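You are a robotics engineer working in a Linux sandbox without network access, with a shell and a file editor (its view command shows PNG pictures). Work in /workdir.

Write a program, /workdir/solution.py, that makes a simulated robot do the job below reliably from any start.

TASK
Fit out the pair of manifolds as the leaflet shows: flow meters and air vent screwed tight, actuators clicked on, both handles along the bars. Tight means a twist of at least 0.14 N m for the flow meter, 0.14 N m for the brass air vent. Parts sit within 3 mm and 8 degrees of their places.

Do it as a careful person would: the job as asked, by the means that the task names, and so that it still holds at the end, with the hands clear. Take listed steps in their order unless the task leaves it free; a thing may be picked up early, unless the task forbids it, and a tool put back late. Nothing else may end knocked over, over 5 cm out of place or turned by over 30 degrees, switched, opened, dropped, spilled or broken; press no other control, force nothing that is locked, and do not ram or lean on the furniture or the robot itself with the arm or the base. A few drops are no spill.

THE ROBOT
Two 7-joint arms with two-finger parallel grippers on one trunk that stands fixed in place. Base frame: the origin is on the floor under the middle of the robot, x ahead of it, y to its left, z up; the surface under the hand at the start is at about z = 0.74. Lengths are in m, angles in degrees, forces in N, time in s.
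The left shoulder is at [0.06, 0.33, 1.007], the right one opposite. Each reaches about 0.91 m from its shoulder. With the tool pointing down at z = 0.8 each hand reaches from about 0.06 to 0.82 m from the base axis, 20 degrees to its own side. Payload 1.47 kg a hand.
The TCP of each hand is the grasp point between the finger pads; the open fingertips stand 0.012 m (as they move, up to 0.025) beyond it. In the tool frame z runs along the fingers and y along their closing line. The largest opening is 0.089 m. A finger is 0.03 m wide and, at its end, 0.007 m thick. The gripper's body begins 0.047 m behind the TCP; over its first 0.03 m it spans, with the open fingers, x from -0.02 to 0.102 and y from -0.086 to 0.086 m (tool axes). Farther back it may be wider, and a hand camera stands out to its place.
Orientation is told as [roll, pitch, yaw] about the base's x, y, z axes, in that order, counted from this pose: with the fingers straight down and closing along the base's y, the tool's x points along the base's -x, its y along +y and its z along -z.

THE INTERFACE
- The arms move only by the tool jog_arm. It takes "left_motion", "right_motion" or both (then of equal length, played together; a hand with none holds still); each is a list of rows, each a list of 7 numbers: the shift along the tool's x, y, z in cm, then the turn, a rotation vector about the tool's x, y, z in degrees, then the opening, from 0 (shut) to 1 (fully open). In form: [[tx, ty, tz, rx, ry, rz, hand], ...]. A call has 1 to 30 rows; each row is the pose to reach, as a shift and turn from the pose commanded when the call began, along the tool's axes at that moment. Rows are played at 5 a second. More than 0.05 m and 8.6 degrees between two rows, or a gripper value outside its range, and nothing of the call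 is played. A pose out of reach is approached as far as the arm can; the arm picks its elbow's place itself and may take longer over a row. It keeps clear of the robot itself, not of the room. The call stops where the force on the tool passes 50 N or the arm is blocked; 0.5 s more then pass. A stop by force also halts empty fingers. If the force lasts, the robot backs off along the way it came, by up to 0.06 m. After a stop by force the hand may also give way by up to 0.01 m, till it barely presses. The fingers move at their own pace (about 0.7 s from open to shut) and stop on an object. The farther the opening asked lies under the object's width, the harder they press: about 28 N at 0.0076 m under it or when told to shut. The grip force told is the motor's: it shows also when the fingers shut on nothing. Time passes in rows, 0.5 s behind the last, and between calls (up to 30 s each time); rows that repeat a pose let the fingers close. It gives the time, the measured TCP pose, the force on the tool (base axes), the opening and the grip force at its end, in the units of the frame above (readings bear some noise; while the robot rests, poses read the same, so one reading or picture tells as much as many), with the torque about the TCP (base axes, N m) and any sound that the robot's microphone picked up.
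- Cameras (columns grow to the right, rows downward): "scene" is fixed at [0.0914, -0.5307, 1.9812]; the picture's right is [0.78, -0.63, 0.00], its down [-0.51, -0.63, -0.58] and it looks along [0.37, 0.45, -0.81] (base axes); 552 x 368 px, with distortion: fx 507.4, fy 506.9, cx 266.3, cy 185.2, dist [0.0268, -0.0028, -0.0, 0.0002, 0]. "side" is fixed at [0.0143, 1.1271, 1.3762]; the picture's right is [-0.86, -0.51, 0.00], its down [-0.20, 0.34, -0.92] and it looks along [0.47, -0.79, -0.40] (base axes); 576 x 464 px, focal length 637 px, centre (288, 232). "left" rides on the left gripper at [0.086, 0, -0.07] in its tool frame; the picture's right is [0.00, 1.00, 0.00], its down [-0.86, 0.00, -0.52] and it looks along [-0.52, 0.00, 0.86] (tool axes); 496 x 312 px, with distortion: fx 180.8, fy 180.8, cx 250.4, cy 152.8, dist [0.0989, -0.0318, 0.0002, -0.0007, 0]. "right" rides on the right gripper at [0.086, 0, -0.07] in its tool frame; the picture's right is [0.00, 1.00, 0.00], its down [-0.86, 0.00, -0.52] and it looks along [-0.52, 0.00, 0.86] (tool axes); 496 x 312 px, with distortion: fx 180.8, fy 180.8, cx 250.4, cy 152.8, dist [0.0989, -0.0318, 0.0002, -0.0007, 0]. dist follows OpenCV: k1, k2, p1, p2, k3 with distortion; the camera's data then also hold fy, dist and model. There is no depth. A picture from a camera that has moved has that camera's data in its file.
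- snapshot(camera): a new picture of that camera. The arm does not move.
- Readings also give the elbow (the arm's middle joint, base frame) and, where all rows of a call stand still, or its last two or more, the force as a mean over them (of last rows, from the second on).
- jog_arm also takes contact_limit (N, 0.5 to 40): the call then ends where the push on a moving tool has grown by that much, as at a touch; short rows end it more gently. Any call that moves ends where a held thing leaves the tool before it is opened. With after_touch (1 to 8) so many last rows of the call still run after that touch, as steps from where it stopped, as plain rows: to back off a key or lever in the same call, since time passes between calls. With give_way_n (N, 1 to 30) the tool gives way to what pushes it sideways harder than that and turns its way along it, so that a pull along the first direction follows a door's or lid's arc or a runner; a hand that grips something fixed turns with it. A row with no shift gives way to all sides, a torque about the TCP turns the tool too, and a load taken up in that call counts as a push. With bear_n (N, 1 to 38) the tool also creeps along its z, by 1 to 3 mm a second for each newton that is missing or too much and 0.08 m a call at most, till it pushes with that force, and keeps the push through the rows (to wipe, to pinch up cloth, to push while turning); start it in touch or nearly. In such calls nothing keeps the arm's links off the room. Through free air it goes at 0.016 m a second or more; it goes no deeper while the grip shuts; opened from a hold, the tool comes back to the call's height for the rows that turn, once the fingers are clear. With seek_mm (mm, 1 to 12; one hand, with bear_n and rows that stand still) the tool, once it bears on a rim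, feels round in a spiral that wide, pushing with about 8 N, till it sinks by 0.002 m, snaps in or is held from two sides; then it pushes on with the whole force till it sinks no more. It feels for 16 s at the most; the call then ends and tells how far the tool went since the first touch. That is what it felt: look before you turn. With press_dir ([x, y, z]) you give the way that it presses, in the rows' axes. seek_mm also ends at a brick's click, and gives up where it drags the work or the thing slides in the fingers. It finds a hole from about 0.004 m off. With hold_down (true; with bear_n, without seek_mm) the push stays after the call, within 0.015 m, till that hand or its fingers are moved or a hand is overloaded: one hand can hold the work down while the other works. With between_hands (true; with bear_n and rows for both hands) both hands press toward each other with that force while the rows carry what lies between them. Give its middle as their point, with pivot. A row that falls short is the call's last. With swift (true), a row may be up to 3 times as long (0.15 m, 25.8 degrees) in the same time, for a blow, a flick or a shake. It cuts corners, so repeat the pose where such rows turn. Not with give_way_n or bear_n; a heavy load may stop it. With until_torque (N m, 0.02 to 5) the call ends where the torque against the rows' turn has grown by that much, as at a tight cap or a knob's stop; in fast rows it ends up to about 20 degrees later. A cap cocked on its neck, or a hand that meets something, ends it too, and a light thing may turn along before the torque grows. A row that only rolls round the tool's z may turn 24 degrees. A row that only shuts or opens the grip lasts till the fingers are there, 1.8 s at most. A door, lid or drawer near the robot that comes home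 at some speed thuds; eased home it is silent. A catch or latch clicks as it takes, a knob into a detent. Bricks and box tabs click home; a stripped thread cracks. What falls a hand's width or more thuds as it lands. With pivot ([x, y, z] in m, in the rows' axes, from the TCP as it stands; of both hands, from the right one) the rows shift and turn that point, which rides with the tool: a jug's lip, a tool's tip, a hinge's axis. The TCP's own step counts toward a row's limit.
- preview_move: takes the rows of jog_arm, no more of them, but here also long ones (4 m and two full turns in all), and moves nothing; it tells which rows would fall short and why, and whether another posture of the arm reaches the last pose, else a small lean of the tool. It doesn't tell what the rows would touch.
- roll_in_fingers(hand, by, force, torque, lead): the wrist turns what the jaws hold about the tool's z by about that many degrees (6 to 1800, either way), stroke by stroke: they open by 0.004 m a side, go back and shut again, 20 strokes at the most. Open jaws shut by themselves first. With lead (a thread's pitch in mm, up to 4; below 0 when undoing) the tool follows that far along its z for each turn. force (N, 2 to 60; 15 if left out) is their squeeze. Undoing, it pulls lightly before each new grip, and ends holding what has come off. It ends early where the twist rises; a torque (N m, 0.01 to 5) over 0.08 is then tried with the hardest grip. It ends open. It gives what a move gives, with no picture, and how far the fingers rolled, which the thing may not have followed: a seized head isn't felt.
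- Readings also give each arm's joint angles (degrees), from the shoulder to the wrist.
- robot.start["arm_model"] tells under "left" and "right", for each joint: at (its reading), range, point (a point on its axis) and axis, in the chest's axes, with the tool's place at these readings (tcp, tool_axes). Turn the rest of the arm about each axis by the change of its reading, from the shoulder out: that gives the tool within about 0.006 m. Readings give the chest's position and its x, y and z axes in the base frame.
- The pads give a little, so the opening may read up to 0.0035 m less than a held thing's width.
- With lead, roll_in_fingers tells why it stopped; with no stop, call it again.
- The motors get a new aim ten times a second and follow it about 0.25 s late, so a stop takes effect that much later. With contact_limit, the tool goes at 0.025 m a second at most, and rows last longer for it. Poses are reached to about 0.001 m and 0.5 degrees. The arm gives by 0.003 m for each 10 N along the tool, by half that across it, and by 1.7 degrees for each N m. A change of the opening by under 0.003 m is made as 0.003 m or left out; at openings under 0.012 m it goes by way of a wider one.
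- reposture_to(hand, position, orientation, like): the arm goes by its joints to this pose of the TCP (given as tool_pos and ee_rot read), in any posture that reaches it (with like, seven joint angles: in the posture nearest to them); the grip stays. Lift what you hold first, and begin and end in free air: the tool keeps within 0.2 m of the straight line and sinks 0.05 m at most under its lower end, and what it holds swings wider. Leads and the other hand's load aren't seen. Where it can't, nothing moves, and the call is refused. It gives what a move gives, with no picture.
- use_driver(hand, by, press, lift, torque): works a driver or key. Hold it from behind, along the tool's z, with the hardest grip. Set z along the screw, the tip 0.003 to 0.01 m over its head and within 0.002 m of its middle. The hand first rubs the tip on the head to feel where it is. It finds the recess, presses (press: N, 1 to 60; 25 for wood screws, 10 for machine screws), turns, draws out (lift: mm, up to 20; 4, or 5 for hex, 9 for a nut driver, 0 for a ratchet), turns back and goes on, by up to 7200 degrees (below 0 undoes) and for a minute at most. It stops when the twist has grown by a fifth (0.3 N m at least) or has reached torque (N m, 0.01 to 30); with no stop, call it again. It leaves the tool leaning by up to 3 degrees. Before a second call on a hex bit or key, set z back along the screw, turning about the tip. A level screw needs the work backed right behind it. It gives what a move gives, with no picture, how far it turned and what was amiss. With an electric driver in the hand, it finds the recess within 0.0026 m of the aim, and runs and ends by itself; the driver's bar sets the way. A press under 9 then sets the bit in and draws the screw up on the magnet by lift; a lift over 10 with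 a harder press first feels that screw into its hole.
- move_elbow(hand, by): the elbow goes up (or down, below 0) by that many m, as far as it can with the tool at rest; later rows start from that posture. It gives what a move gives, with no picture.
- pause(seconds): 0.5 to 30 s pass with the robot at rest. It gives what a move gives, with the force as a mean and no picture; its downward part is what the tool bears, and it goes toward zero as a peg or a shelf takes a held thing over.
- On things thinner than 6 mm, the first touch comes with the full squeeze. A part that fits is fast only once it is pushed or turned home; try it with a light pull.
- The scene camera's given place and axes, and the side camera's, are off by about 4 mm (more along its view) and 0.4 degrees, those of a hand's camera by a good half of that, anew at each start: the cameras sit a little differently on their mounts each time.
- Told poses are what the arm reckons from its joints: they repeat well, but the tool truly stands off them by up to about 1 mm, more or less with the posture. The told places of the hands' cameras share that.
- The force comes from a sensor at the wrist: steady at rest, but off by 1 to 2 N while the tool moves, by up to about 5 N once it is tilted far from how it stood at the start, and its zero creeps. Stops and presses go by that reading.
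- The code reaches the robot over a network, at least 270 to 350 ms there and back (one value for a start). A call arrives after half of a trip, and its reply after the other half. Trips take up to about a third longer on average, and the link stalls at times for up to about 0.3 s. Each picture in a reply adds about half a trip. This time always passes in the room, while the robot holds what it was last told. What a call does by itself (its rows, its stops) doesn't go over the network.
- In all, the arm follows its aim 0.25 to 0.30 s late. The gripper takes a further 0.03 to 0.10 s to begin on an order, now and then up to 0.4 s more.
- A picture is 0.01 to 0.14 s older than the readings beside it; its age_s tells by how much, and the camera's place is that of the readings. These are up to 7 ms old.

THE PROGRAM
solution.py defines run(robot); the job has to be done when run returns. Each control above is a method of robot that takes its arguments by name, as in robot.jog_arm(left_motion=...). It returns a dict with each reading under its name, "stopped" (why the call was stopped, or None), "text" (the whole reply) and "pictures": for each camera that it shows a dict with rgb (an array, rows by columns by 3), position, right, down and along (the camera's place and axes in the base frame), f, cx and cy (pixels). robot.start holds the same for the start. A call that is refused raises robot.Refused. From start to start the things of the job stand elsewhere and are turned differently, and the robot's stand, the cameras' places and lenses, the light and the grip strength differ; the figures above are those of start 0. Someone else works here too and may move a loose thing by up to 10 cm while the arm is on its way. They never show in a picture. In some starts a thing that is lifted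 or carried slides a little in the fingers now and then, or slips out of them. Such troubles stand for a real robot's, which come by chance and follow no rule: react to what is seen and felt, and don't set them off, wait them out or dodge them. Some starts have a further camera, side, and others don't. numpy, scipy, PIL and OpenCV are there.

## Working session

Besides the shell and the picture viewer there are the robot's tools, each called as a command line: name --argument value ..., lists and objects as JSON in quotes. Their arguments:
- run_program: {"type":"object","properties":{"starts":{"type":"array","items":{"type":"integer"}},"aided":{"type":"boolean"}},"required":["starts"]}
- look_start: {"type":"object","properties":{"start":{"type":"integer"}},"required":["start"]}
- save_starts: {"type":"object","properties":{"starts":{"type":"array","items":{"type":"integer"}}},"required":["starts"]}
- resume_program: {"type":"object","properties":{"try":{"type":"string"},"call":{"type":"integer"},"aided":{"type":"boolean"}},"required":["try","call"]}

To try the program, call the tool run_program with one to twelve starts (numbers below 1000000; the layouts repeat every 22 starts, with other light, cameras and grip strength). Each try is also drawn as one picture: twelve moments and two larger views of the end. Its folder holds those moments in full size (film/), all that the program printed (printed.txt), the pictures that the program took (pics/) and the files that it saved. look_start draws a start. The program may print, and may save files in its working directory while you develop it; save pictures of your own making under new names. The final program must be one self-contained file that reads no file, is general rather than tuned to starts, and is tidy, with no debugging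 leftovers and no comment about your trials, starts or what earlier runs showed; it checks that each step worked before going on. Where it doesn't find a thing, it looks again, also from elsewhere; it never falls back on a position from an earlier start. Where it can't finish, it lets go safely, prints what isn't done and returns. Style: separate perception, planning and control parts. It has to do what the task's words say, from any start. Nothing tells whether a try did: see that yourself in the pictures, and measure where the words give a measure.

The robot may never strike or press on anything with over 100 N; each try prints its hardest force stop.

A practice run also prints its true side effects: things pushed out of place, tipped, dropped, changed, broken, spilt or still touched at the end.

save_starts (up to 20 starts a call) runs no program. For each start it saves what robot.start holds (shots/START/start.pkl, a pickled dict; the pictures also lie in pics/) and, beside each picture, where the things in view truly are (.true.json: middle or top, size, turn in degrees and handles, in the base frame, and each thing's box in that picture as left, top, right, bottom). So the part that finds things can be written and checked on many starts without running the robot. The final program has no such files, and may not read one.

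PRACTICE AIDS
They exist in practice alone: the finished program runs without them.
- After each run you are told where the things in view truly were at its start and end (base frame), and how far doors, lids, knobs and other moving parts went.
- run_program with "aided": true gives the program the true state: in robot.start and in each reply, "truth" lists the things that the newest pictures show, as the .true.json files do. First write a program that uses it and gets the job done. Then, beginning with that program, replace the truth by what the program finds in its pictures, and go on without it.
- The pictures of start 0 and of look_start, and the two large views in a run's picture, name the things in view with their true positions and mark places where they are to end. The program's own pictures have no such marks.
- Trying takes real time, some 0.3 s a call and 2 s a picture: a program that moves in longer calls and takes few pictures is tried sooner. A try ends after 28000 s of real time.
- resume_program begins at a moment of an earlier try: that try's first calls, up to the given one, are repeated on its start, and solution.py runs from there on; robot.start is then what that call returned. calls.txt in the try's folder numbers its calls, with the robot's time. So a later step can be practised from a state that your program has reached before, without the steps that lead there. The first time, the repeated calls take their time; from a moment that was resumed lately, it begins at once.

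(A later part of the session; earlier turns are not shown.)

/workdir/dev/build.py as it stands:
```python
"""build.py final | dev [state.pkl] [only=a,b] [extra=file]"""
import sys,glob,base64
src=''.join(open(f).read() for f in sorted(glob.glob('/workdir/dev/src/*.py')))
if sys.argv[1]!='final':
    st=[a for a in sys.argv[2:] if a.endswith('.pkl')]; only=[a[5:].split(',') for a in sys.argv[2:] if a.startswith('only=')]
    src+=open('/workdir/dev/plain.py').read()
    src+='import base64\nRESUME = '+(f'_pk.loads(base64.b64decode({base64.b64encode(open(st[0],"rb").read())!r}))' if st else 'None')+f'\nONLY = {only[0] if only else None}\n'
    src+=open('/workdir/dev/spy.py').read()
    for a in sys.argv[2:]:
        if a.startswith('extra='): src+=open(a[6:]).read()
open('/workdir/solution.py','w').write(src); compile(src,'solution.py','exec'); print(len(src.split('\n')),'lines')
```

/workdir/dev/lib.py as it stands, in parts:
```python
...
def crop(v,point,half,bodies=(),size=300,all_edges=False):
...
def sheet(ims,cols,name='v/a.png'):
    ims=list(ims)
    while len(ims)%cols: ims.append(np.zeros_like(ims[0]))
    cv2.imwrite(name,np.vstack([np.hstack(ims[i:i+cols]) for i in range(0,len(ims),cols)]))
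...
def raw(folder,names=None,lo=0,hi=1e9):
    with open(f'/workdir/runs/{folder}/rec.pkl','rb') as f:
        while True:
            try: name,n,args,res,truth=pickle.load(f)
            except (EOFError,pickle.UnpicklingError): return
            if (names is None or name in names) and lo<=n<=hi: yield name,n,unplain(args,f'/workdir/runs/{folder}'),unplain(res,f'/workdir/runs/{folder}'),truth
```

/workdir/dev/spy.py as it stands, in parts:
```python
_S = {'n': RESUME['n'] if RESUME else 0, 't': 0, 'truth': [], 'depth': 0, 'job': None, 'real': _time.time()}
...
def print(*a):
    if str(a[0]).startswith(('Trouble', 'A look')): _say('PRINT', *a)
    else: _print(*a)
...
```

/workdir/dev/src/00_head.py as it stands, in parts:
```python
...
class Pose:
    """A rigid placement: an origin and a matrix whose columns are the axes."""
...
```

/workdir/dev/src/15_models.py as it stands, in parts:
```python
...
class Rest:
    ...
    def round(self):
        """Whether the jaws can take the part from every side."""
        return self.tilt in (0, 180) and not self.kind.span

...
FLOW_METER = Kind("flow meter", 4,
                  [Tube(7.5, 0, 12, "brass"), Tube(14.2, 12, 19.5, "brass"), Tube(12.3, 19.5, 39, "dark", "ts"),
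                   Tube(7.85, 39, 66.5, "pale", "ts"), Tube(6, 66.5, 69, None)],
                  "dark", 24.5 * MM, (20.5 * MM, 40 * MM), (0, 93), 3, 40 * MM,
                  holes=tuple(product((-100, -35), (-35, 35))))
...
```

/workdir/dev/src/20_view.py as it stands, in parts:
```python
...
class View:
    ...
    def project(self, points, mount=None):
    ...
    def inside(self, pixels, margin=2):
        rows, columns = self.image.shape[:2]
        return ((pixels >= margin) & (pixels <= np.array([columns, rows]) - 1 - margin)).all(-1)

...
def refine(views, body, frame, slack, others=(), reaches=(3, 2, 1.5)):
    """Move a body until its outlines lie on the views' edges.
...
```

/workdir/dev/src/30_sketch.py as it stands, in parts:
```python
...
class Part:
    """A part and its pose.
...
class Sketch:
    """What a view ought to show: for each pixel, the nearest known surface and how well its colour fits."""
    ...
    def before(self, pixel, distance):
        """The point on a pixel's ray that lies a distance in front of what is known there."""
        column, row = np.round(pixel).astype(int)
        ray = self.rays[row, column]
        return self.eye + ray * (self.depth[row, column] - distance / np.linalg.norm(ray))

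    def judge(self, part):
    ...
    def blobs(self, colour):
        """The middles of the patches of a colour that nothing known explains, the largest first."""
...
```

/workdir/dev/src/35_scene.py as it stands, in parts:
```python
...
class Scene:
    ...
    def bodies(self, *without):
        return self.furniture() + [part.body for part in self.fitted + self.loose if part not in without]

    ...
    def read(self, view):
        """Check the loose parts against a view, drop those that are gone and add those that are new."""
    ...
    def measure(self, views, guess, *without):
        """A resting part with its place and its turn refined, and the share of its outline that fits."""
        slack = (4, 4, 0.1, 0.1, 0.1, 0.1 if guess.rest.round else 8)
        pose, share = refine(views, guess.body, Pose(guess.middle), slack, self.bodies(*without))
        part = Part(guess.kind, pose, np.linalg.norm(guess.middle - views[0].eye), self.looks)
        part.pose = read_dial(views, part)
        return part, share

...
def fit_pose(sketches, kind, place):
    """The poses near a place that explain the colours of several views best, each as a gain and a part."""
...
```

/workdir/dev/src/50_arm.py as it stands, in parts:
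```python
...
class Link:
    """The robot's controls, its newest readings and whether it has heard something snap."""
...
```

run_program --starts '[51,52,53,54,57]' --aided true

```text
start 51: the program ran to its end; ended at 5684 s after 2564 calls; force stops 0; side effects: none; picture: runs/029_start51/film.png
truly, at the start (base frame, m): red lock ring middle [0.708, 0.254, 0.747], turned -103.0 degrees; red lock ring middle [0.642, 0.409, 0.747], turned -106.0 degrees; red lock ring middle [0.872, 0.286, 0.747], turned -115.0 degrees; red lock ring middle [0.745, 0.33, 0.747], turned -108.0 degrees; red thermometer middle [0.76, -0.346, 0.764], turned -81.0 degrees; red butterfly handle middle [0.667, 0.33, 0.752], turned -8.0 degrees; blue thermometer middle [0.75, -0.276, 0.764], turned -81.0 degrees; blue butterfly handle middle [0.859, 0.382, 0.752], turned 20.0 degrees; flow meter middle [0.616, -0.297, 0.785], turned -81.0 degrees; valve actuator middle [0.505, 0.183, 0.766], turned -66.0 degrees; flow meter middle [0.68, -0.287, 0.785], turned -66.0 degrees; valve actuator middle [0.526, 0.259, 0.766], turned -99.0 degrees; flow meter middle [0.627, -0.366, 0.785], turned -51.0 degrees; valve actuator middle [0.773, 0.232, 0.766], turned -89.0 degrees; flow meter middle [0.691, -0.356, 0.785], turned -36.0 degrees; valve actuator middle [0.523, 0.323, 0.766], turned -104.0 degrees
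truly, at the end (base frame, m): red lock ring middle [0.705, 0.116, 0.863], turned 47.0 degrees; red lock ring middle [0.705, 0.056, 0.863], turned -151.0 degrees; red lock ring middle [0.872, 0.286, 0.747], turned -115.0 degrees; red lock ring middle [0.705, -0.004, 0.863], turned -153.0 degrees; red thermometer middle [0.705, -0.125, 0.848], turned -88.0 degrees; red butterfly handle middle [0.705, 0.186, 0.86], turned -90.0 degrees; blue thermometer middle [0.606, -0.125, 0.823], turned -90.0 degrees; blue butterfly handle middle [0.605, 0.186, 0.835], turned -90.0 degrees; flow meter middle [0.705, -0.005, 0.87], turned -164.0 degrees; valve actuator middle [0.605, -0.065, 0.849], turned -59.0 degrees; flow meter middle [0.705, 0.055, 0.87], turned 165.0 degrees; valve actuator middle [0.605, -0.005, 0.849], turned 160.0 degrees; flow meter middle [0.705, 0.115, 0.87], turned -160.0 degrees; valve actuator middle [0.797, 0.158, 0.761], turned 49.0 degrees; flow meter middle [0.844, 0.027, 0.753], turned 88.0 degrees; valve actuator middle [0.605, 0.055, 0.849], turned -164.0 degrees
Not done: flow meter 4, lock ring 4, actuator 1
calls 2564 sim 5684 s real 5454 s cpu 834 s

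start 52: the program ran to its end; ended at 2601 s after 1181 calls; force stops 0; side effects: hm actuator1 on the floor; picture: runs/029_start52/film.png
truly, at the start (base frame, m): red lock ring middle [0.686, 0.283, 0.747], turned -87.0 degrees; red lock ring middle [0.64, 0.348, 0.747], turned -76.0 degrees; red lock ring middle [0.732, 0.357, 0.747], turned -104.0 degrees; red lock ring middle [0.819, 0.289, 0.747], turned -98.0 degrees; red thermometer middle [0.643, -0.389, 0.764], turned -87.0 degrees; red butterfly handle middle [0.657, 0.473, 0.752], turned 14.0 degrees; blue thermometer middle [0.64, -0.319, 0.764], turned -87.0 degrees; blue butterfly handle middle [0.613, 0.409, 0.752], turned 34.0 degrees; flow meter middle [0.505, -0.325, 0.785], turned -87.0 degrees; valve actuator middle [0.51, 0.196, 0.766], turned -92.0 degrees; flow meter middle [0.57, -0.322, 0.785], turned -72.0 degrees; valve actuator middle [0.506, 0.34, 0.766], turned -62.0 degrees; flow meter middle [0.508, -0.395, 0.785], turned -57.0 degrees; valve actuator middle [0.782, 0.212, 0.766], turned -101.0 degrees; flow meter middle [0.573, -0.392, 0.785], turned -42.0 degrees; valve actuator middle [0.578, 0.292, 0.766], turned -71.0 degrees
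truly, at the end (base frame, m): red lock ring middle [0.704, 0.055, 0.863], turned -52.0 degrees; red lock ring middle [0.523, 0.164, 0.757], turned 49.0 degrees; red lock ring middle [0.705, -0.004, 0.863], turned -144.0 degrees; red lock ring middle [0.705, 0.115, 0.863], turned -83.0 degrees; red thermometer middle [0.706, -0.125, 0.848], turned -165.0 degrees; red butterfly handle middle [0.705, 0.186, 0.86], turned 90.0 degrees; blue thermometer middle [0.605, -0.125, 0.823], turned -90.0 degrees; blue butterfly handle middle [0.605, 0.185, 0.835], turned -90.0 degrees; flow meter middle [0.705, -0.005, 0.87], turned 44.0 degrees; valve actuator middle [0.605, -0.065, 0.849], turned -85.0 degrees; flow meter middle [0.705, 0.055, 0.87], turned 163.0 degrees; valve actuator middle [-0.119, 0.268, 0.021], turned -150.0 degrees; flow meter middle [0.705, 0.115, 0.87], turned 138.0 degrees; valve actuator middle [0.605, 0.055, 0.849], turned -162.0 degrees; flow meter middle [0.698, -0.154, 0.768], turned 96.0 degrees; valve actuator middle [0.605, -0.005, 0.849], turned -131.0 degrees
Not done: flow meter 4, lock ring 4, actuator 1
calls 1181 sim 2600 s real 2492 s cpu 274 s

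start 53: the program ran to its end; ended at 2632 s after 1226 calls; force stops 0; side effects: none; picture: runs/029_start53/film.png
truly, at the start (base frame, m): red lock ring middle [0.73, 0.28, 0.747], turned -116.0 degrees; red lock ring middle [0.67, 0.263, 0.747], turned -89.0 degrees; red lock ring middle [0.89, 0.282, 0.747], turned -86.0 degrees; red lock ring middle [0.883, 0.343, 0.747], turned -104.0 degrees; red thermometer middle [0.701, -0.347, 0.764], turned -63.0 degrees; red butterfly handle middle [0.655, 0.439, 0.752], turned 27.0 degrees; blue thermometer middle [0.67, -0.284, 0.764], turned -63.0 degrees; blue butterfly handle middle [0.844, 0.418, 0.752], turned 23.0 degrees; flow meter middle [0.549, -0.345, 0.785], turned -63.0 degrees; valve actuator middle [0.499, 0.314, 0.766], turned -96.0 degrees; flow meter middle [0.607, -0.316, 0.785], turned -48.0 degrees; valve actuator middle [0.564, 0.348, 0.766], turned -87.0 degrees; flow meter middle [0.581, -0.407, 0.785], turned -33.0 degrees; valve actuator middle [0.773, 0.185, 0.766], turned -65.0 degrees; flow meter middle [0.639, -0.378, 0.785], turned -18.0 degrees; valve actuator middle [0.572, 0.255, 0.766], turned -75.0 degrees
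truly, at the end (base frame, m): red lock ring middle [0.704, 0.055, 0.863], turned -100.0 degrees; red lock ring middle [0.728, 0.215, 0.762], turned -55.0 degrees; red lock ring middle [0.89, 0.282, 0.747], turned -86.0 degrees; red lock ring middle [0.705, 0.116, 0.863], turned -164.0 degrees; red thermometer middle [0.705, -0.125, 0.848], turned -88.0 degrees; red butterfly handle middle [0.705, 0.185, 0.86], turned -89.0 degrees; blue thermometer middle [0.605, -0.125, 0.823], turned -89.0 degrees; blue butterfly handle middle [0.605, 0.185, 0.835], turned -90.0 degrees; flow meter middle [0.654, 0.106, 0.768], turned -24.0 degrees; valve actuator middle [0.605, -0.005, 0.849], turned -156.0 degrees; flow meter middle [0.705, 0.055, 0.87], turned -165.0 degrees; valve actuator middle [0.605, -0.065, 0.849], turned -28.0 degrees; flow meter middle [0.463, -0.183, 0.774], turned -102.0 degrees; valve actuator middle [0.605, 0.115, 0.849], turned 55.0 degrees; flow meter middle [0.705, 0.115, 0.87], turned -130.0 degrees; valve actuator middle [0.605, 0.055, 0.849], turned -90.0 degrees
Not done: flow meter 3, flow meter 4, lock ring 4, lock ring 3
calls 1226 sim 2632 s real 2607 s cpu 327 s

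start 54: the program ran to its end; ended at 2422 s after 1123 calls; force stops 0; side effects: none; picture: runs/029_start54/film.png
truly, at the start (base frame, m): red lock ring middle [0.715, 0.275, 0.747], turned -115.0 degrees; red lock ring middle [0.633, 0.417, 0.747], turned -80.0 degrees; red lock ring middle [0.828, 0.301, 0.747], turned -127.0 degrees; red lock ring middle [0.726, 0.397, 0.747], turned -118.0 degrees; red thermometer middle [0.759, -0.363, 0.764], turned -70.0 degrees; red butterfly handle middle [0.624, 0.483, 0.752], turned -15.0 degrees; blue thermometer middle [0.735, -0.297, 0.764], turned -70.0 degrees; blue butterfly handle middle [0.858, 0.426, 0.752], turned -11.0 degrees; flow meter middle [0.608, -0.343, 0.785], turned -70.0 degrees; valve actuator middle [0.556, 0.291, 0.766], turned -81.0 degrees; flow meter middle [0.669, -0.321, 0.785], turned -55.0 degrees; valve actuator middle [0.57, 0.399, 0.766], turned -92.0 degrees; flow meter middle [0.632, -0.409, 0.785], turned -40.0 degrees; valve actuator middle [0.627, 0.282, 0.766], turned -72.0 degrees; flow meter middle [0.693, -0.387, 0.785], turned -25.0 degrees; valve actuator middle [0.636, 0.348, 0.766], turned -96.0 degrees
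truly, at the end (base frame, m): red lock ring middle [0.705, 0.056, 0.863], turned 37.0 degrees; red lock ring middle [0.705, -0.004, 0.863], turned -94.0 degrees; red lock ring middle [0.705, 0.116, 0.863], turned -127.0 degrees; red lock ring middle [0.705, -0.064, 0.863], turned -149.0 degrees; red thermometer middle [0.705, -0.124, 0.848], turned -91.0 degrees; red butterfly handle middle [0.705, 0.186, 0.86], turned -90.0 degrees; blue thermometer middle [0.605, -0.124, 0.823], turned -90.0 degrees; blue butterfly handle middle [0.605, 0.186, 0.835], turned 90.0 degrees; flow meter middle [0.705, -0.065, 0.87], turned 150.0 degrees; valve actuator middle [0.605, 0.055, 0.849], turned -141.0 degrees; flow meter middle [0.705, 0.055, 0.87], turned -105.0 degrees; valve actuator middle [0.605, 0.115, 0.849], turned -3.0 degrees; flow meter middle [0.705, 0.115, 0.87], turned 64.0 degrees; valve actuator middle [0.605, -0.065, 0.849], turned -146.0 degrees; flow meter middle [0.705, -0.005, 0.87], turned -149.0 degrees; valve actuator middle [0.605, -0.005, 0.849], turned -155.0 degrees
Not done: air vent
calls 1123 sim 2421 s real 2367 s cpu 197 s

start 57: the program ran to its end; ended at 1942 s after 862 calls; force stops 0; side effects: none; picture: runs/029_start57/film.png
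truly, at the start (base frame, m): red lock ring middle [0.728, 0.346, 0.747], turned -99.0 degrees; red lock ring middle [0.646, 0.486, 0.747], turned -120.0 degrees; red lock ring middle [0.786, 0.445, 0.747], turned -79.0 degrees; red lock ring middle [0.721, 0.441, 0.747], turned -88.0 degrees; red thermometer middle [0.617, -0.23, 0.764], turned -89.0 degrees; red butterfly handle middle [0.599, 0.592, 0.752], turned -39.0 degrees; blue thermometer middle [0.616, -0.16, 0.764], turned -89.0 degrees; blue butterfly handle middle [0.724, 0.612, 0.752], turned 35.0 degrees; flow meter middle [0.481, -0.161, 0.785], turned -89.0 degrees; valve actuator middle [0.491, 0.379, 0.766], turned -60.0 degrees; flow meter middle [0.546, -0.161, 0.785], turned -74.0 degrees; valve actuator middle [0.539, 0.454, 0.766], turned -120.0 degrees; flow meter middle [0.482, -0.231, 0.785], turned -59.0 degrees; valve actuator middle [0.612, 0.411, 0.766], turned -75.0 degrees; flow meter middle [0.547, -0.231, 0.785], turned -44.0 degrees; valve actuator middle [0.515, 0.554, 0.766], turned -72.0 degrees
truly, at the end (base frame, m): 
Not done: flow meter 4, lock ring 4
calls 862 sim 1941 s real 1954 s cpu 199 s
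```

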